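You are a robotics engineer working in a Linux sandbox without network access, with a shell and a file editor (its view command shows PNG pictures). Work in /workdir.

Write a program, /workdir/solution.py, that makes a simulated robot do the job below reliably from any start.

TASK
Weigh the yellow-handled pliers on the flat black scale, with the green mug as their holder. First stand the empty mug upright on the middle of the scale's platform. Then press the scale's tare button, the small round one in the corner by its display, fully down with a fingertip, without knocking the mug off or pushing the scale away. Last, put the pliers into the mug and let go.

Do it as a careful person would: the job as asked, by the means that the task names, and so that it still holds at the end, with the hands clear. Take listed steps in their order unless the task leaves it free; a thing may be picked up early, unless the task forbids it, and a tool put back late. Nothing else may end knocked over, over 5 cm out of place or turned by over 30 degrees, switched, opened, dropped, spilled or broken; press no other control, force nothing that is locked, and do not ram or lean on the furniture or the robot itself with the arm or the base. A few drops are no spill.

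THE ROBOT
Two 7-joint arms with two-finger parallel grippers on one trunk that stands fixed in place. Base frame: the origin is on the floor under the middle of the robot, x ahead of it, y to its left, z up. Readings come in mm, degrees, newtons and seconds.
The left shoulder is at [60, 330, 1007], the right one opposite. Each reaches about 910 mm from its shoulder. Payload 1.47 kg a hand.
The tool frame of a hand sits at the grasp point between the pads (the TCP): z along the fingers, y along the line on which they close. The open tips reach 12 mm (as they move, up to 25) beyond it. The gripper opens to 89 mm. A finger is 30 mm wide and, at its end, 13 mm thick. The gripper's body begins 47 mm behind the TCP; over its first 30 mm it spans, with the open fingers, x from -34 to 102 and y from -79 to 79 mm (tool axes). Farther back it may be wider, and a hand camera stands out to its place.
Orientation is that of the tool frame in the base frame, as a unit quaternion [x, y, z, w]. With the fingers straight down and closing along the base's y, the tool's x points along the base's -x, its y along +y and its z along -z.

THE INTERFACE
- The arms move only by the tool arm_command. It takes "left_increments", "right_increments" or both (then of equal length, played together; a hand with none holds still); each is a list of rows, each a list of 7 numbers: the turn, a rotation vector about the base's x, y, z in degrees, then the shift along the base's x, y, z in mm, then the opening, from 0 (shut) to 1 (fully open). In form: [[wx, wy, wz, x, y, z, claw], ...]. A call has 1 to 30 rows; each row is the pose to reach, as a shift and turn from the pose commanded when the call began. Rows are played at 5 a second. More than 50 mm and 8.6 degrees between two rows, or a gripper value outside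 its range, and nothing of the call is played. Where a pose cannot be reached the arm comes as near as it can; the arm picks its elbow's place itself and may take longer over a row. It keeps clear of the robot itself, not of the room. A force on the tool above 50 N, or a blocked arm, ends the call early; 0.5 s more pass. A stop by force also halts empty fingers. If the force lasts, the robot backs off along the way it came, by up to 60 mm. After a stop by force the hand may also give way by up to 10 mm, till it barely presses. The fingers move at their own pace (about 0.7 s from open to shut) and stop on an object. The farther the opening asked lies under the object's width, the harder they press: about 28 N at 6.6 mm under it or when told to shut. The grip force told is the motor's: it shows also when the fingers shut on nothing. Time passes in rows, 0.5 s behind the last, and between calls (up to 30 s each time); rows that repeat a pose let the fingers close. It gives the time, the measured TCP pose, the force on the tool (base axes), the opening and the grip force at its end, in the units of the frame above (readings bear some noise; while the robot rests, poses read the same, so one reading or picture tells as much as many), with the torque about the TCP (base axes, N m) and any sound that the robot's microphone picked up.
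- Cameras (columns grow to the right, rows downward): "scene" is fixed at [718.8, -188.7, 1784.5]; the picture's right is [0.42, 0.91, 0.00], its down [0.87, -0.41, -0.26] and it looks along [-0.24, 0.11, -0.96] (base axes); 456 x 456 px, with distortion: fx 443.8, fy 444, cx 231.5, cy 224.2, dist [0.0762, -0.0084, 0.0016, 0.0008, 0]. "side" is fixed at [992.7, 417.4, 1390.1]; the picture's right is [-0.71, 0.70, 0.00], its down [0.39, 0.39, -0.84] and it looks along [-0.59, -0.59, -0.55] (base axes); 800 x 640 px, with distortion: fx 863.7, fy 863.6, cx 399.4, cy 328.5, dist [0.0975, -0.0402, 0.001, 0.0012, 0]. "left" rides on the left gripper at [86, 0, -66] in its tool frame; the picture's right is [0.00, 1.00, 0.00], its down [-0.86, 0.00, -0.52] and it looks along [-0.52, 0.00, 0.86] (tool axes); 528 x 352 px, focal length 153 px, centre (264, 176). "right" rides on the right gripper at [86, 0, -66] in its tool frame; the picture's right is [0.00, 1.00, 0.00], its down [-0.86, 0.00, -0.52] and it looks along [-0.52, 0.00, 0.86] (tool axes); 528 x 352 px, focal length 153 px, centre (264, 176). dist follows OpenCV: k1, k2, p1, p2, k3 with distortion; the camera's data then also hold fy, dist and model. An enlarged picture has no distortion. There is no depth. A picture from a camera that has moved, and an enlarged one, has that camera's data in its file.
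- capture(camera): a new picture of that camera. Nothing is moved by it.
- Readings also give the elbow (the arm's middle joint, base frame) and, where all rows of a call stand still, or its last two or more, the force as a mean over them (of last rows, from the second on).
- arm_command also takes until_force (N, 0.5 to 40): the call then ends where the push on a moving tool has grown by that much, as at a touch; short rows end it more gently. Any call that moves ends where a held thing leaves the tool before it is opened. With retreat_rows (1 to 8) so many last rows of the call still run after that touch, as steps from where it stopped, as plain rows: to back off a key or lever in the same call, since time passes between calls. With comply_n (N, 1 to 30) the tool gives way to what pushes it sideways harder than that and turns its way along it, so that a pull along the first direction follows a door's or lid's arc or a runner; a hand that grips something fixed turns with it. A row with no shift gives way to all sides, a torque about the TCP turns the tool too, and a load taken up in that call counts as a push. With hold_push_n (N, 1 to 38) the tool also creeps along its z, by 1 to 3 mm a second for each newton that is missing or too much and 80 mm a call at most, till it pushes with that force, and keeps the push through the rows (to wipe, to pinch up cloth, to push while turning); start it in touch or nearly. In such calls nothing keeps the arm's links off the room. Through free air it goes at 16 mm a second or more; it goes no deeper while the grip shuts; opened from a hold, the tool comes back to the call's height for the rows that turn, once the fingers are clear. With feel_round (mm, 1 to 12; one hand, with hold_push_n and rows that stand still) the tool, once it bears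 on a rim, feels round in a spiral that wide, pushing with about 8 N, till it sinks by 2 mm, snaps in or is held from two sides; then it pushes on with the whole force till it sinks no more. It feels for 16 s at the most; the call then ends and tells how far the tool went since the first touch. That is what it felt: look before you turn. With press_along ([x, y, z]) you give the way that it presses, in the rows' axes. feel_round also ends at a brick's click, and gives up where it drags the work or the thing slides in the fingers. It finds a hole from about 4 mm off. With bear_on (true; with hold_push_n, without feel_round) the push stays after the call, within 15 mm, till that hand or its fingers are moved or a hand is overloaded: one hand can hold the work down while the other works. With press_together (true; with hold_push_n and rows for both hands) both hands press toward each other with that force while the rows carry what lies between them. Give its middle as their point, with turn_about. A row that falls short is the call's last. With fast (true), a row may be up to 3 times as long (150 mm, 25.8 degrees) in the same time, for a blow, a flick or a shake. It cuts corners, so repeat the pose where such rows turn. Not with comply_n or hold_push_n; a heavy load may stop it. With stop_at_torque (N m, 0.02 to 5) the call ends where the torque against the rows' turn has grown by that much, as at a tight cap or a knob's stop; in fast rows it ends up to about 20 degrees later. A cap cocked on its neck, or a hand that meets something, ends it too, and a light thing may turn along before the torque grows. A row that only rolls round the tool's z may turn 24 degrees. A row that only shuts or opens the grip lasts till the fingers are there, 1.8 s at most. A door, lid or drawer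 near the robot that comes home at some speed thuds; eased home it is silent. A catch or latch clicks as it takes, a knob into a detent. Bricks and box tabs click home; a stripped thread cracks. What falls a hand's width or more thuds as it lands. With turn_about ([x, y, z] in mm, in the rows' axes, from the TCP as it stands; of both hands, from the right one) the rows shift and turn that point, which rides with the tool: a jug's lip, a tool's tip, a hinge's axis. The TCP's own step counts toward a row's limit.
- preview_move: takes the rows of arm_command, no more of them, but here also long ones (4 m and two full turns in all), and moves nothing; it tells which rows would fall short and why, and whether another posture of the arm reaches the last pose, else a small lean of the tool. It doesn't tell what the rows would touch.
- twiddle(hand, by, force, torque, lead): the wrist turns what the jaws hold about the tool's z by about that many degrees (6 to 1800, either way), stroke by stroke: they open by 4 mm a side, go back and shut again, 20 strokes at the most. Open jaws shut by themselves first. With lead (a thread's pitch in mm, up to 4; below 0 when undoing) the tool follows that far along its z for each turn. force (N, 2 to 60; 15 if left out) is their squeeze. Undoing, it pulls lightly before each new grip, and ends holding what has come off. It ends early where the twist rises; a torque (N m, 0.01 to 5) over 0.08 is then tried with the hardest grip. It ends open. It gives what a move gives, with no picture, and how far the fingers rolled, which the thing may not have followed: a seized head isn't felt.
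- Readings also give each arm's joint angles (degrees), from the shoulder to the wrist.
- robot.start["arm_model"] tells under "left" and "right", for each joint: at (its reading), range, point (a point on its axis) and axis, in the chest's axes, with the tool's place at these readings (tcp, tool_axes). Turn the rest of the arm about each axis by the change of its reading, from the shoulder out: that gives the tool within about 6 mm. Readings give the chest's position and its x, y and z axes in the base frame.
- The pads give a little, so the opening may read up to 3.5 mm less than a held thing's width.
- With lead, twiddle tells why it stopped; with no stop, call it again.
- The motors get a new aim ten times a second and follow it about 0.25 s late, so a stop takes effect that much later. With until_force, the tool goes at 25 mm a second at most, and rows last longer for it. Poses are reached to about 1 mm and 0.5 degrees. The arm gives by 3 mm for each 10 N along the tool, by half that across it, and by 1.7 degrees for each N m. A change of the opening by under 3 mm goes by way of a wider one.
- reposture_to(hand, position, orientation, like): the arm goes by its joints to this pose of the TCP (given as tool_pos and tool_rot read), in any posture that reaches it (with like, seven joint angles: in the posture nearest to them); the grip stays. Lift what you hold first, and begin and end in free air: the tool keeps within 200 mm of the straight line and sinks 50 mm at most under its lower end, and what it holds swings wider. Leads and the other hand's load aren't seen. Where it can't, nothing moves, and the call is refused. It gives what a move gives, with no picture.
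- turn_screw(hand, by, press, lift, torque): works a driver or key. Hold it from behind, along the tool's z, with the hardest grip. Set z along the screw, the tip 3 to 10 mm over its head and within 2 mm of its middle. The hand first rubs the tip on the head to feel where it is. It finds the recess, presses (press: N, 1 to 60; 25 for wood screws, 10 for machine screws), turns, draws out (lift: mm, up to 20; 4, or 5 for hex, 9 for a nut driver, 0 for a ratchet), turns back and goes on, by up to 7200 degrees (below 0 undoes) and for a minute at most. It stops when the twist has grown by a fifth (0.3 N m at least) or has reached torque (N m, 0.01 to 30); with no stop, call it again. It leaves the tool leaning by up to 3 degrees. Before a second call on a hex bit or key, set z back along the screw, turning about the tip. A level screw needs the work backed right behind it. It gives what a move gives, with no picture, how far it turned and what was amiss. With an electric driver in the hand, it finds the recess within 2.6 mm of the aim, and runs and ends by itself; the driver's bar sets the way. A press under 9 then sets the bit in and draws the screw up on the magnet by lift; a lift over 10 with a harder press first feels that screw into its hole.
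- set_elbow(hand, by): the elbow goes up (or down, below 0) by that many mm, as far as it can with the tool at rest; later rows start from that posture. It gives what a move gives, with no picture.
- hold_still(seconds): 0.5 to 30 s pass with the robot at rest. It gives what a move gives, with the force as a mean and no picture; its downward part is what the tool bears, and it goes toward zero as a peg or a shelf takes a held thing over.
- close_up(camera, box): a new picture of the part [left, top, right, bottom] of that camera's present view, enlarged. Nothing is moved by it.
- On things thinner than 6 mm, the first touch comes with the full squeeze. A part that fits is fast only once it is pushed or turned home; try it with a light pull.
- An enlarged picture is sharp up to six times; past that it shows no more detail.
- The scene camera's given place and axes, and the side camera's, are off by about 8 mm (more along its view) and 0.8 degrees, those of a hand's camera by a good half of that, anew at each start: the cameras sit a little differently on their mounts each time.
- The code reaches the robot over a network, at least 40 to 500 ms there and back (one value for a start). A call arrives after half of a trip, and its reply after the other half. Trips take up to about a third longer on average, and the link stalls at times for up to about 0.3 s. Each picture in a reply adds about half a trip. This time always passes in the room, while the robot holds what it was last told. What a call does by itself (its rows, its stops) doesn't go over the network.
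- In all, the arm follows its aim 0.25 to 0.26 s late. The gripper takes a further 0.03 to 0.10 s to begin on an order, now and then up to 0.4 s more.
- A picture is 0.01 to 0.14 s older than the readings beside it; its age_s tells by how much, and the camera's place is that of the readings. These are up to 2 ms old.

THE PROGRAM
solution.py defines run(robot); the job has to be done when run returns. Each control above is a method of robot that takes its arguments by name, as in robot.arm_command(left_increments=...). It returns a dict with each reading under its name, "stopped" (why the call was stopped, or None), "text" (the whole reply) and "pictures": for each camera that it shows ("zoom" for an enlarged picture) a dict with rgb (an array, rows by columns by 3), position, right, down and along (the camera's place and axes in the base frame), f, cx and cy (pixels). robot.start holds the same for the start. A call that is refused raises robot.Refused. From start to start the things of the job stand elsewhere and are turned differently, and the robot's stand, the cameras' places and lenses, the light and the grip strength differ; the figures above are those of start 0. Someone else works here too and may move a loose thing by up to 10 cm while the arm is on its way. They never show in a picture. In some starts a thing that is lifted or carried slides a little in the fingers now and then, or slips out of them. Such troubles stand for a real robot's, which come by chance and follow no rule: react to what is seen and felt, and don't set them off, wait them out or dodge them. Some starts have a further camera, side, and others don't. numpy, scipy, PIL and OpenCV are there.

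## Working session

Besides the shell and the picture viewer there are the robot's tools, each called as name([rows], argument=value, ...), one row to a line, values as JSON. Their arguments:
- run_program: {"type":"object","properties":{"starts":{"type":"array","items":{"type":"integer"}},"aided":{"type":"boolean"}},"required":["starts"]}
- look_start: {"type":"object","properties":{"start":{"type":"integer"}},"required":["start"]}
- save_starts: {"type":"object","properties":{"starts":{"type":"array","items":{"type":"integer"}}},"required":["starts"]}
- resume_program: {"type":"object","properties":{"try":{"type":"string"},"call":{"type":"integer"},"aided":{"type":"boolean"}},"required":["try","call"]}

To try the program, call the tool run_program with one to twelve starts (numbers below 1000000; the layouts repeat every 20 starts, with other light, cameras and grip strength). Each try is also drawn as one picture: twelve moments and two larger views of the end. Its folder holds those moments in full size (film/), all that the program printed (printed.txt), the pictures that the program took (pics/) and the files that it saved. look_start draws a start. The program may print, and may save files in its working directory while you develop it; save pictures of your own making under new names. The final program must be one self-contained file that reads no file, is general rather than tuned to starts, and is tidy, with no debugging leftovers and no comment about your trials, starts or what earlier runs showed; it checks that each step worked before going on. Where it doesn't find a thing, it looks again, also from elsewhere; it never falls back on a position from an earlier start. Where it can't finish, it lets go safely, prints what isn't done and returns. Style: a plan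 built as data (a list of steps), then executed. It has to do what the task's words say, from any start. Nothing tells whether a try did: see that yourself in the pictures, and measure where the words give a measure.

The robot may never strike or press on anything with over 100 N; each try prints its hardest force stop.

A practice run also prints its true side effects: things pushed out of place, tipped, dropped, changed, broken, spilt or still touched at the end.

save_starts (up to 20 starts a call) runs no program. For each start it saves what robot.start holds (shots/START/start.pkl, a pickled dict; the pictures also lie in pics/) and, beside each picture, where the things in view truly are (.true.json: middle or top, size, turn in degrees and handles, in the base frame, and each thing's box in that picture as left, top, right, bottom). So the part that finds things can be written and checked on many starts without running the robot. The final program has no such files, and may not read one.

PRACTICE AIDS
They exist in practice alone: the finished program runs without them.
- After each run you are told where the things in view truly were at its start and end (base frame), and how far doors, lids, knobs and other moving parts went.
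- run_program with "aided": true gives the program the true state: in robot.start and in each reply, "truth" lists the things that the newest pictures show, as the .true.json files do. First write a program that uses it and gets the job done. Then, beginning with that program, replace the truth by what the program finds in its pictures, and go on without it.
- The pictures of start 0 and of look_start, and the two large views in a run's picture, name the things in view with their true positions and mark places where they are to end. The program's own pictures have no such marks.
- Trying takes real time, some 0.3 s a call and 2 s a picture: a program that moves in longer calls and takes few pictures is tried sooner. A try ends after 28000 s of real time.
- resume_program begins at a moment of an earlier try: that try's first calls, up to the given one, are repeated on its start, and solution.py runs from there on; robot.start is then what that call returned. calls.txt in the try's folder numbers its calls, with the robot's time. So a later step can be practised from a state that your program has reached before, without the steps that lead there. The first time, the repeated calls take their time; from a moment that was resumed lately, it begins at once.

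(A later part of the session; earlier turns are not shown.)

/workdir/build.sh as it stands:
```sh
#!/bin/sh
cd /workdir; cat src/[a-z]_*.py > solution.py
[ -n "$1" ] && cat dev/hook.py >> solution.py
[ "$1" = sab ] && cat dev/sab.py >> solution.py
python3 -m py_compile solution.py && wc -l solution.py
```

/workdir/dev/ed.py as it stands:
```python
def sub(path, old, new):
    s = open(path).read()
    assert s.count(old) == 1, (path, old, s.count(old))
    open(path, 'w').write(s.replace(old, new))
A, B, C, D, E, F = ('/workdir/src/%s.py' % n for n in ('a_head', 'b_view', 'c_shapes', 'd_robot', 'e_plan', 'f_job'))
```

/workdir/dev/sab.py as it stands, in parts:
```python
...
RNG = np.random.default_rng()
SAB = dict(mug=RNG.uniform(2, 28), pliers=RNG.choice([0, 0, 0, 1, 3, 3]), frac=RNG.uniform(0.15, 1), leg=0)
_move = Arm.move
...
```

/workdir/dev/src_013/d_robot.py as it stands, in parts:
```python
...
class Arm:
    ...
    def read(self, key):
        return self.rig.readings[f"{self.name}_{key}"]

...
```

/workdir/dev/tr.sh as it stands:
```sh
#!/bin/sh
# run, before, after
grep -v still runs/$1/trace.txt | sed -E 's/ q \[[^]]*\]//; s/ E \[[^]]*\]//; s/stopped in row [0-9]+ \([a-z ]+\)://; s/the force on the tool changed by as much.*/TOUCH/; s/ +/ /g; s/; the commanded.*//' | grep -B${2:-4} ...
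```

View /workdir/runs/014_start106/film.png

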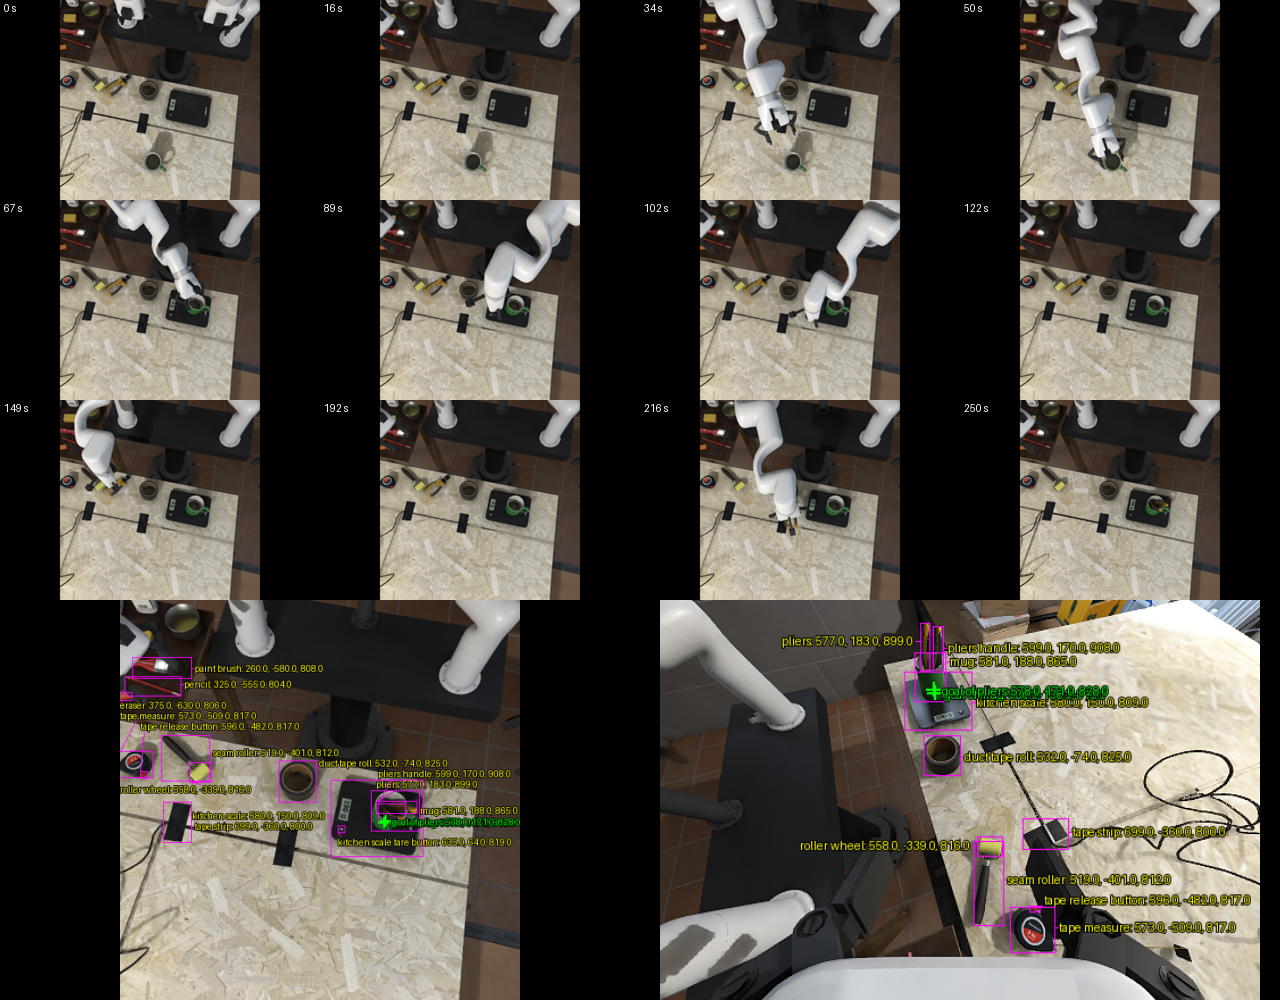

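```bash
cd /workdir; dev/tr.sh 014_start106 5 8; echo; dev/tr.sh 014_start105 4 2; echo;  dev/tr.sh 014_start102 2 16; echo; dev/tr.sh 014_start103 1 3 'carry_mug'
```

```text
SEE 51 ['r'] pliers [ 481.6 -213.9 806.8] yaw -37 tilt 0 gape 1 s 0.79
 154.3 r pick_pliers/straddle_pliers/approach/go [ 549.2 -265.2 822.1 -36.7 0. ] F [0.0, -0.1, 0.0] gap 78.9 0.1 
SEE 52 ['r'] pliers [ 482.3 -214.6 806.8] yaw -37 tilt 0 gape 1 s 0.69
 156.1 r pick_pliers/lift/grip [ 549.3 -265.3 822.5 -36.7 0. ] F [0.5, -1.2, 0.6] gap 57.8 27.9 
 159.0 r pick_pliers/lift/go [ 548.7 -264.1 895.8 -36.7 -0.3] F [-1.1, 0.0, 0.5] gap 29.6 0.0 the held thing left the tool
PRINT put the pliers into the mug: the right arm stopped: the held thing left the tool
 160.4 r clear_hand/let_go/grip [ 548.5 -264.1 895.5 -36.7 -0.2] F [0.0, -0.4, 0.7] gap 89.0 0.0 
 162.2 r clear_hand [ 548.7 -263.9 965.7 -36.7 -0.3] F [0.7, 0.1, 0.4] gap 89.0 0.1 
 163.6 r clear_hand [ 548.3 -262.9 1033.8 -36.7 -0.3] F [-0.8, -0.1, 0.2] gap 89.0 0.0 
 167.0 r clear_hand/swing [ 478.3 -359. 1113.1 70.4 52.1] F [0.5, 0.2, 1.1] gap 89.0 0.1 
SEE 53 ['s', 'l', 'r'] scale [580. 150.4 816.3] yaw -0 tilt 0 gape 0 s 0.76
SEE 53 ['s', 'l', 'r'] mug [578.4 171.4 911.3] yaw 79 tilt 0 gape 0 s 0.57 0:0.33/0 0:0.57/0 14:0.57/1 26:0.56/1
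YELLOW 0.0 0.0
SEE 62 ['s', 'l', 'r'] pliers [ 486.6 -217.9 806.8] yaw -35 tilt 0 gape 3 s 0.74 0:0.74/0 -40:0.38/32 -25:0.46/18 -12:0.73/1 12:0.75/2 25:0.44/23 40:0.34/39

 175.2 r pick_pliers/straddle_pliers/approach/go [ 612.5 -303.9 822.6 2.3 -0. ] F [-0.4, 0.8, -0.5] gap 78.9 0.1 
SEE 52 ['r'] pliers [ 529.1 -307. 807.6] yaw 2 tilt 0 gape 1 s 0.70
 177.5 r pick_pliers/lift/grip [ 612.5 -303.8 823. 2.3 -0. ] F [0.7, 0.9, -0.2] gap 57.9 27.1 
 180.4 r pick_pliers/lift/go [ 611.4 -302.8 894.8 2.3 -0. ] F [-0.5, -0.9, -0.2] gap 29.7 0.0 the held thing left the tool
PRINT put the pliers into the mug: the right arm stopped: the held thing left the tool
 182.2 r clear_hand/let_go/grip [ 611.3 -302.9 895.4 2.3 -0. ] F [-0.8, 1.3, 1.1] gap 88.9 0.1 
 184.2 r clear_hand [ 611. -303.6 965.5 2.3 0.1] F [-0.5, 0.7, 0.6] gap 88.9 0.0 

 155.7 r pick_pliers/straddle_pliers/approach/go [ 627.3 -252.2 887.2 7.9 0.1] F [-0.3, 0.6, -0.4] gap 78.5 0.1 
SEE 50 ['r'] pliers [ 526.3 -252.9 807.7] yaw 29 tilt 0 gape 27 s 0.67
PRINT put the pliers into the mug: the pliers can't be seen at the expected place
 158.3 r clear_hand [ 627.3 -252.1 957.7 7.9 0.1] F [0.8, -0.6, -0.3] gap 78.5 0.1 
 159.8 r clear_hand [ 626.8 -251.8 1036.3 7.9 0. ] F [-0.4, -0.1, 0.3] gap 78.5 0.1 
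 161.1 r clear_hand/grip [ 626.8 -251.7 1036.2 7.9 0. ] F [0.8, 0.0, -0.3] gap 89.0 0.0 
 163.8 r clear_hand/swing [ 479.2 -353.8 1114.3 69.5 51.8] F [0.5, 0.7, -0.1] gap 89.0 0.1 
SEE 51 ['s', 'l', 'r'] scale [580.3 99. 817.2] yaw 0 tilt 0 gape 0 s 0.79
SEE 51 ['s', 'l', 'r'] mug [579.1 118.9 912.2] yaw 75 tilt 0 gape 0 s 0.61 0:0.31/0 0:0.61/0 14:0.56/1 26:0.55/1
YELLOW 0.0 0.0
SEE 57 ['s', 'l', 'r'] pliers [ 522.5 -247.9 807.7] yaw 31 tilt 0 gape 28 s 0.75 0:0.76/0 -40:0.28/35 -25:0.37/24 -12:0.77/1 12:0.77/3 25:0.68/4 40:0.42/39
 186.4 r ready_pliers/straddle_pliers/grip [ 479.6 -354.4 1114.2 69.7 51.8] F [0.1, 0.6, 0.6] gap 43.3 0.1 
 188.6 r ready_pliers/straddle_pliers/approach/swing [ 505.6 -257.6 1034.2 31.1 0. ] F [0.2, -0.8, 0.4] gap 43.3 0.1 
 190.2 r ready_pliers/straddle_pliers/approach/go [ 505.6 -258.5 936.3 31. -0. ] F [-0.3, 0.0, 0.2] gap 43.3 0.1 
SEE 60 ['r'] pliers [ 521.7 -248.7 807.7] yaw 31 tilt 0 gape 28 s 0.84
 193.7 r ready_pliers/straddle_pliers/approach/go [ 504.9 -258.6 892.2 31. -0. ] F [0.3, 0.2, -0.6] gap 43.3 0.0 
SEE 61 ['r'] pliers [ 521.4 -248.8 807.7] yaw 31 tilt 0 gape 28 s 0.78
 196.8 r ready_pliers/straddle_pliers/approach/go [ 504.3 -259. 853.8 31. -0. ] F [-0.4, 0.0, 0.4] gap 43.3 0.0 
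SEE 62 ['r'] pliers [ 520.8 -248.8 807.7] yaw 31 tilt 0 gape 28 s 0.68

SEAT 25 mug [735.8 15.1 926.9] yaw 0 tilt 2 gape 0 s 0.47 shift [ 1.1 0. -1.9] turn [ 1.6 -0.3 1.6]
 54.3 l carry_mug/check_mug/go [733. 17.2 900.5 -25.1 20. ] F [-0.6, 0.0, -3.3] gap 77.1 27.9 
 56.0 l carry_mug/go [714.6 29.7 900.6 -24.6 19.9] F [-0.2, -0.5, -3.1] gap 77.1 27.7 
SEAT 27 mug [717.3 28.5 925.8] yaw 1 tilt 2 gape 0 s 0.48 shift [0.1 0.1 0. ] turn [ 0.1 -0. -0. ]
 58.8 l carry_mug/check_mug/go [714.6 29.6 900.4 -24.6 19.9] F [0.0, -0.5, -3.3] gap 77.1 28.2 
 61.3 l carry_mug/go [576.8 116.4 900.2 -22.1 20.4] F [1.2, -0.1, -2.6] gap 77.1 27.7 
SEAT 29 mug [580.1 114.8 920. ] yaw 3 tilt 2 gape 0 s 0.54 shift [-1.3 0.3 5.5] turn [-1.1 -1.6 -0.3]
SEE 31 ['s', 'l', 'r'] scale [581.1 99.9 817.3] yaw -0 tilt 0 gape 0 s 0.73
 65.2 l carry_mug/go [576.9 116.2 906.1 -22.1 20.4] F [-0.1, 0.2, -3.5] gap 77.1 27.5 
 66.2 l carry_mug/go [577.5 117.8 905.8 -22.1 22.2] F [-0.3, 0.9, -3.0] gap 77.1 27.8 
SEAT 34 mug [580.3 117.3 925.7] yaw 3 tilt 1 gape 0 s 0.51 shift [-0.1 -0.5 0.1] turn [-0.4 -0.7 -0.2]
SEE 36 ['s', 'l', 'r'] scale [581.2 100. 817.3] yaw -0 tilt 0 gape 0 s 0.75
 72.1 l place_mug [578.7 118. 894.2 -22.1 22.1] F [0.6, 0.3, -1.8] gap 77.1 27.8 TOUCH
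```

```bash
cd /workdir; cp -r src dev/src_014; cat > /tmp/e3.py <<'EOF'
exec(open('/workdir/dev/ed.py').read())
sub('/workdir/dev/sab.py', "SAB = dict(mug=RNG.uniform(2, 28), pliers=RNG.choice([0, 0, 0, 1, 3, 3])", "SAB = dict(mug=None, pliers=RNG.choice([0, 0, 1, 3, 3])")
EOF
python3 /tmp/e3.py && ./build.sh sab
```

```text
1334 solution.py
```

run_program(starts=[52,53,54,55,56,57,58,59,45,60], aided=true)

```text
start 52: the program ran to its end; ended at 332 s after 173 calls; force stops 0; side effects: none; picture: runs/015_start52/film.png
truly, at the start (base frame, mm): mug middle [857.0, 35.0, 847.0], turned 132.0 degrees; kitchen scale pan top [580.0, 118.0, 818.0], turned 0.0 degrees; kitchen scale tare button middle [635.0, 14.0, 819.0], slid to -0.0 (shut 0.0, open 2.0); pliers middle [581.0, -253.0, 808.0], turned 10.0 degrees; duct tape roll middle [532.0, -124.0, 825.0], turned -52.0 degrees
truly, at the end (base frame, mm): mug middle [568.0, 129.0, 865.0], turned 130.0 degrees; kitchen scale pan top [580.0, 118.0, 818.0], turned 0.0 degrees; kitchen scale tare button middle [635.0, 14.0, 819.0], slid to -0.0 (shut 0.0, open 2.0); pliers middle [799.0, -46.0, 808.0], turned 26.0 degrees; roller wheel middle [558.0, -389.0, 816.0], turned to -0.2 degrees (shut 0.0, open 360.0); seam roller middle [519.0, -451.0, 812.0], turned -122.0 degrees; tape release button middle [596.0, -532.0, 817.0], slid to -0.0 (shut 0.0, open 3.0); tape measure middle [573.0, -559.0, 817.0], turned -21.0 degrees; tape strip middle [699.0, -410.0, 800.0], turned -86.0 degrees; duct tape roll middle [532.0, -124.0, 825.0], turned -52.0 degrees; measuring tape middle [610.0, -601.0, 817.0], slid to 44.0 (shut 0.0, open 50.0); kitchen scale middle [580.0, 100.0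, 809.0], turned 0.0 degrees; pencil middle [325.0, -605.0, 804.0], turned -98.0 degrees; measuring tape middle [657.0, -619.0, 817.0], slid to 50.0 (shut 0.0, open 50.0); eraser middle [375.0, -680.0, 806.0], turned -65.0 degrees; paint brush middle [260.0, -630.0, 808.0], turned 94.0 degrees
truly, parts that move: kitchen scale tare button slides from 0 (shut) to 2 (open) mm: -0 at the start, -0 to 2 on the way, -0 at the end; pliers handle turns from 0 (shut) to 28 (open) degrees: 0 at the start, 0 to 8.5 on the way, -0 at the end; roller wheel turns from 0 (shut) to 360 (open) degrees: -0.2 at the start, -0.2 to -0.2 on the way, -0.2 at the end; tape release button slides from 0 (shut) to 3 (open) mm: -0 at the start, -0 to -0 on the way, -0 at the end; measuring tape slides from 0 (shut) to 50 (open) mm: 44 at the start, 44 to 50 on the way, 50 at the end
SAB pliers 1 0.98
put the pliers into the mug: the right arm stopped: sabotage
put the pliers into the mug: the arms have no way to grip the pliers
put the pliers into the mug: the arms have no way to grip the pliers
put the pliers into the mug: the arms have no way to grip the pliers
put the pliers into the mug: the arms have no way to grip the pliers
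Not done: put the pliers into the mug
t=231 pics=105 real=644

start 53: the program ran to its end; ended at 314 s after 158 calls; force stops 0; side effects: none; picture: runs/015_start53/film.png
truly, at the start (base frame, mm): mug middle [620.0, 600.0, 847.0], turned -76.0 degrees; kitchen scale pan top [362.0, 458.0, 818.0], turned 45.0 degrees; kitchen scale tare button middle [474.0, 424.0, 819.0], slid to -0.0 (shut 0.0, open 2.0); pliers middle [596.0, 158.0, 808.0], turned -151.0 degrees; kitchen scale middle [375.0, 445.0, 809.0], turned 45.0 degrees
truly, at the end (base frame, mm): mug middle [353.0, 441.0, 865.0], turned -121.0 degrees; kitchen scale pan top [362.0, 458.0, 818.0], turned 45.0 degrees; kitchen scale tare button middle [475.0, 424.0, 819.0], slid to -0.0 (shut 0.0, open 2.0); pliers middle [416.0, 369.0, 826.0], turned 67.0 degrees; kitchen scale middle [375.0, 445.0, 809.0], turned 45.0 degrees; oil dish middle [516.0, -368.0, 820.0], turned -45.0 degrees; pliers handle middle [455.0, 353.0, 816.0], turned to 20.1 degrees (shut 0.0, open 28.0); paint brush middle [665.0, -297.0, 808.0], turned 139.0 degrees; pencil middle [693.0, -233.0, 804.0], turned -53.0 degrees; glue bottle middle [583.0, -491.0, 887.0], turned -35.0 degrees; beeswax block middle [647.0, -400.0, 811.0], turned -33.0 degrees; tape strip middle [617.0, 380.0, 800.0], turned -42.0 degrees; seam roller middle [722.0, 13.0, 812.0], turned -77.0 degrees
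truly, parts that move: kitchen scale tare button slides from 0 (shut) to 2 (open) mm: -0 at the start, -0 to 2 on the way, -0 at the end; pliers handle turns from 0 (shut) to 28 (open) degrees: 0 at the start, 0 to 20.1 on the way, 20.1 at the end; roller wheel turns from 0 (shut) to 360 (open) degrees: -0.2 at the start, -0.2 to -0.2 on the way, -0.2 at the end; tape release button slides from 0 (shut) to 3 (open) mm: -0 at the start, -0 to -0 on the way, -0 at the end; measuring tape slides from 0 (shut) to 50 (open) mm: 50 at the start, 50 to 50 on the way, 50 at the end
SAB pliers 3 0.49
put the pliers into the mug: the right arm stopped: sabotage
put the pliers into the mug: the arms have no way to grip the pliers
put the pliers into the mug: the arms have no way to grip the pliers
put the pliers into the mug: the arms have no way to grip the pliers
put the pliers into the mug: the arms have no way to grip the pliers
Not done: put the pliers into the mug
t=195 pics=100 real=584

start 54: the program ran to its end; ended at 438 s after 217 calls; force stops 0; side effects: none; picture: runs/015_start54/film.png
truly, at the start (base frame, mm): mug middle [868.0, -53.0, 847.0], turned -177.0 degrees; kitchen scale pan top [580.0, 68.0, 818.0], turned 0.0 degrees; kitchen scale tare button middle [635.0, -36.0, 819.0], slid to -0.0 (shut 0.0, open 2.0); pliers middle [581.0, -313.0, 808.0], turned -165.0 degrees; duct tape roll middle [532.0, -174.0, 825.0], turned -52.0 degrees; pliers handle middle [565.0, -293.0, 809.0], turned to 0.0 degrees (shut 0.0, open 28.0); kitchen scale middle [580.0, 50.0, 809.0], turned 0.0 degrees; roller wheel middle [558.0, -439.0, 816.0], turned to -0.2 degrees (shut 0.0, open 360.0)
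truly, at the end (base frame, mm): mug middle [556.0, 68.0, 865.0], turned -168.0 degrees; kitchen scale pan top [580.0, 68.0, 818.0], turned 0.0 degrees; kitchen scale tare button middle [635.0, -36.0, 819.0], slid to -0.0 (shut 0.0, open 2.0); pliers middle [693.0, 63.0, 808.0], turned 84.0 degrees; roller wheel middle [558.0, -439.0, 816.0], turned to -0.2 degrees (shut 0.0, open 360.0); seam roller middle [519.0, -501.0, 812.0], turned -122.0 degrees; tape release button middle [596.0, -582.0, 817.0], slid to -0.0 (shut 0.0, open 3.0); duct tape roll middle [532.0, -174.0, 825.0], turned -52.0 degrees; tape measure middle [573.0, -609.0, 817.0], turned -21.0 degrees; tape strip middle [699.0, -460.0, 800.0], turned -86.0 degrees; measuring tape middle [610.0, -651.0, 817.0], slid to 44.0 (shut 0.0, open 50.0); kitchen scale middle [580.0, 50.0, 809.0], turned 0.0 degrees; pencil middle [325.0, -655.0, 804.0], turned -98.0 degrees; measuring tape middle [657.0, -669.0, 817.0], slid to 50.0 (shut 0.0, open 50.0)
truly, parts that move: kitchen scale tare button slides from 0 (shut) to 2 (open) mm: -0 at the start, -0 to 2 on the way, -0 at the end; pliers handle turns from 0 (shut) to 28 (open) degrees: 0 at the start, 0 to 0 on the way, -0 at the end; roller wheel turns from 0 (shut) to 360 (open) degrees: -0.2 at the start, -0.2 to -0.2 on the way, -0.2 at the end; tape release button slides from 0 (shut) to 3 (open) mm: -0 at the start, -0 to -0 on the way, -0 at the end; measuring tape slides from 0 (shut) to 50 (open) mm: 44 at the start, 44 to 50 on the way, 50 at the end
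put the pliers into the mug: the right arm stopped: stopped in row 9 (right hand): the held thing left the tool; the commanded pose is now the measured one
SAB pliers 3 0.84
put the pliers into the mug: the right arm stopped: sabotage
put the pliers into the mug: the left arm stopped: stopped in row 4 (left hand): the force on the tool changed by as much as was asked; the commanded pose now lies on the row's line, as far along as the tool got
put the pliers into the mug: the left arm stopped: stopped in row 4 (left hand): the force on the tool changed by as much as was asked; the commanded pose now lies on the row's line, as far along as the tool got
put the pliers into the mug: the left arm stopped: stopped in row 4 (left hand): the force on the tool changed by as much as was asked; the commanded pose now lies on the row's line, as far along as the tool got
Not done: put the pliers into the mug
t=431 pics=116 real=685

start 55: the program ran to its end; ended at 266 s after 158 calls; force stops 0; side effects: none; picture: runs/015_start55/film.png
truly, at the start (base frame, mm): mug middle [780.0, 23.0, 847.0], turned 157.0 degrees; kitchen scale pan top [580.0, 118.0, 818.0], turned 0.0 degrees; kitchen scale tare button middle [635.0, 14.0, 819.0], slid to -0.0 (shut 0.0, open 2.0); pliers middle [534.0, -293.0, 808.0], turned -21.0 degrees; duct tape roll middle [532.0, -124.0, 825.0], turned -52.0 degrees; pliers handle middle [535.0, -319.0, 809.0], turned to 0.0 degrees (shut 0.0, open 28.0); roller wheel middle [558.0, -389.0, 816.0], turned to -0.2 degrees (shut 0.0, open 360.0); kitchen scale middle [580.0, 100.0, 809.0], turned 0.0 degrees
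truly, at the end (base frame, mm): mug middle [562.0, 123.0, 865.0], turned 158.0 degrees; kitchen scale pan top [580.0, 118.0, 818.0], turned 0.0 degrees; kitchen scale tare button middle [635.0, 14.0, 819.0], slid to -0.0 (shut 0.0, open 2.0); pliers middle [579.0, 128.0, 899.0], turned 44.0 degrees; roller wheel middle [558.0, -389.0, 816.0], turned to -10.5 degrees (shut 0.0, open 360.0); seam roller middle [519.0, -452.0, 812.0], turned -122.0 degrees; pliers handle middle [599.0, 114.0, 908.0], turned to 0.1 degrees (shut 0.0, open 28.0); tape release button middle [596.0, -532.0, 817.0], slid to -0.0 (shut 0.0, open 3.0); tape measure middle [573.0, -559.0, 817.0], turned -21.0 degrees; tape strip middle [699.0, -410.0, 800.0], turned -86.0 degrees; measuring tape middle [610.0, -601.0, 817.0], slid to 44.0 (shut 0.0, open 50.0); duct tape roll middle [532.0, -123.0, 825.0], turned -52.0 degrees; kitchen scale middle [580.0, 100.0, 809.0], turned 0.0 degrees; pencil middle [325.0, -605.0, 804.0], turned -98.0 degrees; measuring tape middle [657.0, -619.0, 817.0], slid to 50.0 (shut 0.0, open 50.0); eraser middle [375.0, -680.0, 806.0], turned -65.0 degrees
truly, parts that move: kitchen scale tare button slides from 0 (shut) to 2 (open) mm: -0 at the start, -0 to 2 on the way, -0 at the end; pliers handle turns from 0 (shut) to 28 (open) degrees: 0 at the start, 0 to 0.1 on the way, 0.1 at the end; roller wheel turns from 0 (shut) to 360 (open) degrees: -0.2 at the start, -10.5 to -0.2 on the way, -10.5 at the end; tape release button slides from 0 (shut) to 3 (open) mm: -0 at the start, -0 to -0 on the way, -0 at the end; measuring tape slides from 0 (shut) to 50 (open) mm: 44 at the start, 44 to 50 on the way, 50 at the end
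SAB pliers 0 0.94
put the pliers into the mug: the right arm stopped: sabotage
Done.
t=255 pics=81 real=466

start 56: the program ran to its end; ended at 275 s after 158 calls; force stops 0; side effects: none; picture: runs/015_start56/film.png
truly, at the start (base frame, mm): mug middle [841.0, -52.0, 847.0], turned -85.0 degrees; kitchen scale pan top [580.0, 68.0, 818.0], turned 0.0 degrees; kitchen scale tare button middle [635.0, -36.0, 819.0], slid to -0.0 (shut 0.0, open 2.0); pliers middle [615.0, -352.0, 808.0], turned -14.0 degrees; duct tape roll middle [532.0, -174.0, 825.0], turned -52.0 degrees; roller wheel middle [559.0, -438.0, 816.0], turned to -0.2 degrees (shut 0.0, open 360.0); pliers handle middle [619.0, -378.0, 809.0], turned to 0.0 degrees (shut 0.0, open 28.0); kitchen scale middle [580.0, 50.0, 809.0], turned 0.0 degrees; seam roller middle [520.0, -501.0, 812.0], turned -122.0 degrees; tape strip middle [705.0, -168.0, 800.0], turned -87.0 degrees
truly, at the end (base frame, mm): mug middle [570.0, 51.0, 865.0], turned -116.0 degrees; kitchen scale pan top [580.0, 68.0, 818.0], turned 0.0 degrees; kitchen scale tare button middle [635.0, -36.0, 819.0], slid to -0.0 (shut 0.0, open 2.0); pliers middle [580.0, 78.0, 899.0], turned 38.0 degrees; roller wheel middle [559.0, -438.0, 816.0], turned to -0.2 degrees (shut 0.0, open 360.0); seam roller middle [520.0, -501.0, 812.0], turned -122.0 degrees; pliers handle middle [598.0, 61.0, 909.0], turned to 0.8 degrees (shut 0.0, open 28.0); tape release button middle [596.0, -581.0, 817.0], slid to -0.0 (shut 0.0, open 3.0); tape measure middle [573.0, -608.0, 817.0], turned -21.0 degrees; tape strip middle [699.0, -460.0, 800.0], turned -86.0 degrees; measuring tape middle [611.0, -651.0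, 817.0], slid to 44.0 (shut 0.0, open 50.0); duct tape roll middle [532.0, -173.0, 825.0], turned -52.0 degrees; pencil middle [325.0, -655.0, 804.0], turned -98.0 degrees; kitchen scale middle [580.0, 50.0, 809.0], turned 0.0 degrees; measuring tape middle [657.0, -669.0, 817.0], slid to 50.0 (shut 0.0, open 50.0); eraser middle [375.0, -730.0, 806.0], turned -65.0 degrees
truly, parts that move: kitchen scale tare button slides from 0 (shut) to 2 (open) mm: -0 at the start, -0 to 2 on the way, -0 at the end; roller wheel turns from 0 (shut) to 360 (open) degrees: -0.2 at the start, -0.2 to -0.2 on the way, -0.2 at the end; pliers handle turns from 0 (shut) to 28 (open) degrees: 0 at the start, 0 to 0.8 on the way, 0.8 at the end; tape release button slides from 0 (shut) to 3 (open) mm: -0 at the start, -0 to -0 on the way, -0 at the end; measuring tape slides from 0 (shut) to 50 (open) mm: 44 at the start, 44 to 50 on the way, 50 at the end
SAB pliers 0 0.35
put the pliers into the mug: the right arm stopped: sabotage
Done.
t=265 pics=81 real=473

start 57: the program ran to its end; ended at 1175 s after 368 calls; force stops 0; side effects: none; picture: runs/015_start57/film.png
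truly, at the start (base frame, mm): mug middle [845.0, 26.0, 847.0], turned 3.0 degrees; kitchen scale pan top [580.0, 118.0, 818.0], turned 0.0 degrees; kitchen scale tare button middle [635.0, 14.0, 819.0], slid to -0.0 (shut 0.0, open 2.0); pliers middle [563.0, -288.0, 808.0], turned -141.0 degrees; duct tape roll middle [532.0, -124.0, 825.0], turned -52.0 degrees; pliers handle middle [540.0, -276.0, 809.0], turned to 0.0 degrees (shut 0.0, open 28.0); kitchen scale middle [580.0, 100.0, 809.0], turned 0.0 degrees
truly, at the end (base frame, mm): mug middle [597.0, 117.0, 865.0], turned 3.0 degrees; kitchen scale pan top [580.0, 118.0, 818.0], turned 0.0 degrees; kitchen scale tare button middle [635.0, 14.0, 819.0], slid to -0.0 (shut 0.0, open 2.0); pliers middle [595.0, -100.0, 820.0], turned -46.0 degrees; roller wheel middle [558.0, -389.0, 816.0], turned to -0.2 degrees (shut 0.0, open 360.0); seam roller middle [519.0, -451.0, 812.0], turned -122.0 degrees; tape release button middle [596.0, -532.0, 817.0], slid to -0.0 (shut 0.0, open 3.0); tape measure middle [573.0, -559.0, 817.0], turned -21.0 degrees; duct tape roll middle [532.0, -124.0, 825.0], turned -52.0 degrees; tape strip middle [699.0, -410.0, 800.0], turned -86.0 degrees; measuring tape middle [610.0, -601.0, 817.0], slid to 44.0 (shut 0.0, open 50.0); pliers handle middle [602.0, -107.0, 844.0], turned to -0.0 degrees (shut 0.0, open 28.0); kitchen scale middle [580.0, 100.0, 809.0], turned 0.0 degrees; pencil middle [325.0, -605.0, 804.0], turned -98.0 degrees; measuring tape middle [657.0, -619.0, 817.0], slid to 50.0 (shut 0.0, open 50.0); eraser middle [375.0, -680.0, 806.0], turned -65.0 degrees
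truly, parts that move: kitchen scale tare button slides from 0 (shut) to 2 (open) mm: -0 at the start, -0 to 2 on the way, -0 at the end; pliers handle turns from 0 (shut) to 28 (open) degrees: 0 at the start, 0 to 0 on the way, -0 at the end; roller wheel turns from 0 (shut) to 360 (open) degrees: -0.2 at the start, -0.2 to -0.2 on the way, -0.2 at the end; tape release button slides from 0 (shut) to 3 (open) mm: -0 at the start, -0 to -0 on the way, -0 at the end; measuring tape slides from 0 (shut) to 50 (open) mm: 44 at the start, 44 to 50 on the way, 50 at the end
stand the mug on the middle of the platform: the mug can't be seen at the expected place
SAB pliers 0 0.40
put the pliers into the mug: the right arm stopped: sabotage
put the pliers into the mug: the pliers can't be seen at the expected place
put the pliers into the mug: the pliers can't be seen at the expected place
put the pliers into the mug: the arms have no way to grip the pliers
put the pliers into the mug: can't find the pliers
Not done: put the pliers into the mug
t=1092 pics=268 real=1817

start 58: the program ran to its end; ended at 281 s after 173 calls; force stops 0; side effects: none; picture: runs/015_start58/film.png
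truly, at the start (base frame, mm): mug middle [825.0, -9.0, 847.0], turned 118.0 degrees; kitchen scale pan top [580.0, 118.0, 818.0], turned 0.0 degrees; kitchen scale tare button middle [635.0, 14.0, 819.0], slid to -0.0 (shut 0.0, open 2.0); pliers middle [563.0, -237.0, 808.0], turned -174.0 degrees; duct tape roll middle [532.0, -124.0, 825.0], turned -52.0 degrees; pliers handle middle [550.0, -214.0, 809.0], turned to 0.0 degrees (shut 0.0, open 28.0); kitchen scale middle [580.0, 100.0, 809.0], turned 0.0 degrees; roller wheel middle [559.0, -388.0, 816.0], turned to -0.2 degrees (shut 0.0, open 360.0)
truly, at the end (base frame, mm): mug middle [569.0, 131.0, 865.0], turned 120.0 degrees; kitchen scale pan top [580.0, 118.0, 818.0], turned 0.0 degrees; kitchen scale tare button middle [635.0, 14.0, 819.0], slid to -0.0 (shut 0.0, open 2.0); pliers middle [590.0, 113.0, 900.0], turned 37.0 degrees; roller wheel middle [559.0, -388.0, 816.0], turned to -0.2 degrees (shut 0.0, open 360.0); seam roller middle [520.0, -451.0, 812.0], turned -122.0 degrees; pliers handle middle [578.0, 135.0, 909.0], turned to 0.8 degrees (shut 0.0, open 28.0); tape release button middle [596.0, -531.0, 817.0], slid to -0.0 (shut 0.0, open 3.0); duct tape roll middle [531.0, -124.0, 825.0], turned -53.0 degrees; tape measure middle [573.0, -558.0, 817.0], turned -21.0 degrees; tape strip middle [699.0, -410.0, 800.0], turned -85.0 degrees; measuring tape middle [611.0, -601.0, 817.0], slid to 44.0 (shut 0.0, open 50.0); kitchen scale middle [580.0, 100.0, 809.0], turned 0.0 degrees; pencil middle [325.0, -605.0, 804.0], turned -98.0 degrees; measuring tape middle [657.0, -619.0, 817.0], slid to 50.0 (shut 0.0, open 50.0)
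truly, parts that move: kitchen scale tare button slides from 0 (shut) to 2 (open) mm: -0 at the start, -0 to 2 on the way, -0 at the end; pliers handle turns from 0 (shut) to 28 (open) degrees: 0 at the start, 0 to 0.8 on the way, 0.8 at the end; roller wheel turns from 0 (shut) to 360 (open) degrees: -0.2 at the start, -0.2 to -0.2 on the way, -0.2 at the end; tape release button slides from 0 (shut) to 3 (open) mm: -0 at the start, -0 to -0 on the way, -0 at the end; measuring tape slides from 0 (shut) to 50 (open) mm: 44 at the start, 44 to 50 on the way, 50 at the end
stand the mug on the middle of the platform: the mug can't be seen at the expected place
SAB pliers 0 0.75
put the pliers into the mug: the right arm stopped: sabotage
Done.
t=272 pics=91 real=508

start 59: the program ran to its end; ended at 255 s after 165 calls; force stops 0; side effects: none; picture: runs/015_start59/film.png
truly, at the start (base frame, mm): mug middle [752.0, -19.0, 847.0], turned -163.0 degrees; kitchen scale pan top [580.0, 118.0, 818.0], turned 0.0 degrees; kitchen scale tare button middle [635.0, 14.0, 819.0], slid to -0.0 (shut 0.0, open 2.0); pliers middle [612.0, -249.0, 808.0], turned 169.0 degrees; duct tape roll middle [532.0, -124.0, 825.0], turned -52.0 degrees; kitchen scale middle [580.0, 100.0, 809.0], turned 0.0 degrees; pliers handle middle [607.0, -223.0, 809.0], turned to 0.0 degrees (shut 0.0, open 28.0); roller wheel middle [558.0, -389.0, 816.0], turned to -0.2 degrees (shut 0.0, open 360.0)
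truly, at the end (base frame, mm): mug middle [564.0, 107.0, 865.0], turned -147.0 degrees; kitchen scale pan top [580.0, 118.0, 818.0], turned 0.0 degrees; kitchen scale tare button middle [635.0, 14.0, 819.0], slid to -0.0 (shut 0.0, open 2.0); pliers middle [581.0, 133.0, 904.0], turned 57.0 degrees; roller wheel middle [558.0, -389.0, 816.0], turned to -0.2 degrees (shut 0.0, open 360.0); seam roller middle [519.0, -451.0, 812.0], turned -122.0 degrees; pliers handle middle [602.0, 112.0, 914.0], turned to 6.7 degrees (shut 0.0, open 28.0); tape release button middle [596.0, -532.0, 817.0], slid to -0.0 (shut 0.0, open 3.0); tape measure middle [573.0, -559.0, 817.0], turned -21.0 degrees; duct tape roll middle [532.0, -124.0, 825.0], turned -52.0 degrees; tape strip middle [699.0, -410.0, 800.0], turned -86.0 degrees; measuring tape middle [610.0, -601.0, 817.0], slid to 44.0 (shut 0.0, open 50.0); kitchen scale middle [580.0, 100.0, 809.0], turned 0.0 degrees; pencil middle [325.0, -605.0, 804.0], turned -98.0 degrees; measuring tape middle [657.0, -619.0, 817.0], slid to 50.0 (shut 0.0, open 50.0)
truly, parts that move: kitchen scale tare button slides from 0 (shut) to 2 (open) mm: -0 at the start, -0 to 2 on the way, -0 at the end; pliers handle turns from 0 (shut) to 28 (open) degrees: 0 at the start, 0 to 6.7 on the way, 6.7 at the end; roller wheel turns from 0 (shut) to 360 (open) degrees: -0.2 at the start, -0.2 to -0.2 on the way, -0.2 at the end; tape release button slides from 0 (shut) to 3 (open) mm: -0 at the start, -0 to -0 on the way, -0 at the end; measuring tape slides from 0 (shut) to 50 (open) mm: 44 at the start, 44 to 50 on the way, 50 at the end
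SAB pliers 0 0.98
put the pliers into the mug: the right arm stopped: sabotage
Done.
t=245 pics=81 real=459

start 45: the program ran to its end; ended at 244 s after 158 calls; force stops 0; side effects: none; picture: runs/015_start45/film.png
truly, at the start (base frame, mm): mug middle [775.0, 5.0, 847.0], turned 82.0 degrees; kitchen scale pan top [580.0, 68.0, 818.0], turned 0.0 degrees; kitchen scale tare button middle [635.0, -36.0, 819.0], slid to -0.0 (shut 0.0, open 2.0); pliers middle [579.0, -295.0, 808.0], turned 2.0 degrees; duct tape roll middle [532.0, -174.0, 825.0], turned -52.0 degrees; pliers handle middle [590.0, -319.0, 809.0], turned to 0.0 degrees (shut 0.0, open 28.0); kitchen scale middle [580.0, 50.0, 809.0], turned 0.0 degrees
truly, at the end (base frame, mm): mug middle [583.0, 85.0, 865.0], turned 76.0 degrees; kitchen scale pan top [580.0, 68.0, 818.0], turned 0.0 degrees; kitchen scale tare button middle [635.0, -36.0, 819.0], slid to -0.0 (shut 0.0, open 2.0); pliers middle [580.0, 79.0, 899.0], turned 40.0 degrees; roller wheel middle [558.0, -439.0, 816.0], turned to -0.2 degrees (shut 0.0, open 360.0); seam roller middle [519.0, -501.0, 812.0], turned -122.0 degrees; pliers handle middle [598.0, 64.0, 909.0], turned to -0.0 degrees (shut 0.0, open 28.0); tape measure middle [573.0, -609.0, 817.0], turned -21.0 degrees; duct tape roll middle [527.0, -170.0, 825.0], turned -52.0 degrees; tape strip middle [699.0, -460.0, 800.0], turned -86.0 degrees; pencil middle [325.0, -655.0, 804.0], turned -98.0 degrees; kitchen scale middle [580.0, 50.0, 809.0], turned 0.0 degrees; measuring tape middle [657.0, -669.0, 817.0], slid to 50.0 (shut 0.0, open 50.0)
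truly, parts that move: kitchen scale tare button slides from 0 (shut) to 2 (open) mm: -0 at the start, -0 to 2 on the way, -0 at the end; pliers handle turns from 0 (shut) to 28 (open) degrees: 0 at the start, 0 to 0.4 on the way, -0 at the end; roller wheel turns from 0 (shut) to 360 (open) degrees: -0.2 at the start, -0.2 to -0.2 on the way, -0.2 at the end; measuring tape slides from 0 (shut) to 50 (open) mm: 50 at the start, 44 to 50 on the way, 50 at the end; tape release button slides from 0 (shut) to 3 (open) mm: -0 at the start, -0 to -0 on the way, -0 at the end
SAB pliers 0 1.00
put the pliers into the mug: the right arm stopped: sabotage
Done.
t=238 pics=81 real=438

start 60: the program ran to its end; ended at 263 s after 159 calls; force stops 0; side effects: none; picture: runs/015_start60/film.png
truly, at the start (base frame, mm): mug middle [767.0, 13.0, 847.0], turned -127.0 degrees; kitchen scale pan top [580.0, 68.0, 818.0], turned 0.0 degrees; kitchen scale tare button middle [635.0, -36.0, 819.0], slid to -0.0 (shut 0.0, open 2.0); pliers middle [553.0, -356.0, 808.0], turned 172.0 degrees; duct tape roll middle [532.0, -174.0, 825.0], turned -52.0 degrees; kitchen scale middle [580.0, 50.0, 809.0], turned 0.0 degrees
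truly, at the end (base frame, mm): mug middle [572.0, 53.0, 865.0], turned -116.0 degrees; kitchen scale pan top [580.0, 68.0, 818.0], turned 0.0 degrees; kitchen scale tare button middle [635.0, -36.0, 819.0], slid to -0.0 (shut 0.0, open 2.0); pliers middle [592.0, 66.0, 900.0], turned 36.0 degrees; roller wheel middle [558.0, -439.0, 816.0], turned to -0.2 degrees (shut 0.0, open 360.0); seam roller middle [519.0, -501.0, 812.0], turned -122.0 degrees; pliers handle middle [581.0, 89.0, 909.0], turned to 1.0 degrees (shut 0.0, open 28.0); duct tape roll middle [532.0, -174.0, 825.0], turned -52.0 degrees; tape release button middle [596.0, -582.0, 817.0], slid to -0.0 (shut 0.0, open 3.0); tape measure middle [573.0, -609.0, 817.0], turned -21.0 degrees; tape strip middle [699.0, -460.0, 800.0], turned -86.0 degrees; kitchen scale middle [580.0, 50.0, 809.0], turned 0.0 degrees; pencil middle [325.0, -655.0, 804.0], turned -98.0 degrees; tape strip middle [705.0, -168.0, 800.0], turned -87.0 degrees
truly, parts that move: kitchen scale tare button slides from 0 (shut) to 2 (open) mm: -0 at the start, -0 to 2 on the way, -0 at the end; pliers handle turns from 0 (shut) to 28 (open) degrees: 0 at the start, 0 to 1 on the way, 1 at the end; roller wheel turns from 0 (shut) to 360 (open) degrees: -0.2 at the start, -0.2 to -0.2 on the way, -0.2 at the end; tape release button slides from 0 (shut) to 3 (open) mm: -0 at the start, -0 to -0 on the way, -0 at the end; measuring tape slides from 0 (shut) to 50 (open) mm: 44 at the start, 44 to 50 on the way, 44 at the end
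SAB pliers 1 0.49
put the pliers into the mug: the right arm stopped: sabotage
Done.
t=254 pics=81 real=452
```

```bash
cd /workdir; for r in $(ls runs); do f=runs/$r/trace.txt; [ -f $f ] && grep -v still $f | grep -B2 -E "held thing left|doesn't hold|slid in" | grep -v PRINT | grep -v '^--' | sed -E 's/ q \[[^]]*\]//; s/ E \[[^]]*\]//; s/ F \[[^]]*\]//; s/ +/ /g' | cut -c1-130 | tail -n 3 | sed "s/^/$r /"; done | grep -v SEE; python3 - <<'EOF'
import cv2,numpy as np
ims=[cv2.imread(f'/workdir/runs/015_start{s}/film.png')[600:] for s in (52,53,54,57)]
cv2.imwrite('/workdir/dev/t.png',np.vstack(ims))
EOF
```

```text
008_start14  268.3 r pick_pliers/lift/grip [ 553.5 -324.2 821.9 -156.2 0. ] gap 57.9 28.1 
008_start14  270.7 r pick_pliers/lift/go [ 554.8 -324. 877.9 -156.2 -0.1] gap 30.4 0.1 stopped in row 9 (right hand): the held thing left the 
009_start12  156.8 r pick_pliers/lift/grip [ 613.8 -255.9 822.8 9.9 0.2] gap 58.0 27.7 
009_start12  159.5 r pick_pliers/lift/go [ 614.2 -254.2 892.3 9.9 0.1] gap 29.8 0.1 stopped in row 11 (right hand): the held thing left the to
013_start46  340.9 r pick_pliers/lift/grip [ 549.9 -212.8 823.7 -12.9 -0.1] gap 57.8 28.1 
013_start46  343.0 r pick_pliers/lift/go [ 550.6 -212.1 870.7 -12.9 0. ] gap 30.2 0.0 stopped in row 8 (right hand): the held thing left the t
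014_start105  177.5 r pick_pliers/lift/grip [ 612.5 -303.8 823. 2.3 -0. ] gap 57.9 27.1 
014_start105  180.4 r pick_pliers/lift/go [ 611.4 -302.8 894.8 2.3 -0. ] gap 29.7 0.0 stopped in row 11 (right hand): the held thing left the t
014_start106  156.1 r pick_pliers/lift/grip [ 549.3 -265.3 822.5 -36.7 0. ] gap 57.8 27.9 
014_start106  159.0 r pick_pliers/lift/go [ 548.7 -264.1 895.8 -36.7 -0.3] gap 29.6 0.0 stopped in row 11 (right hand): the held thing left the
015_start54  175.5 r pick_pliers/lift/grip [ 547.1 -312.9 822.4 -164.6 0.1] gap 58.1 27.7 
015_start54  177.9 r pick_pliers/lift/go [ 547.9 -312.6 877.8 -164.6 0.1] gap 29.9 0.1 stopped in row 9 (right hand): the held thing left the 
```

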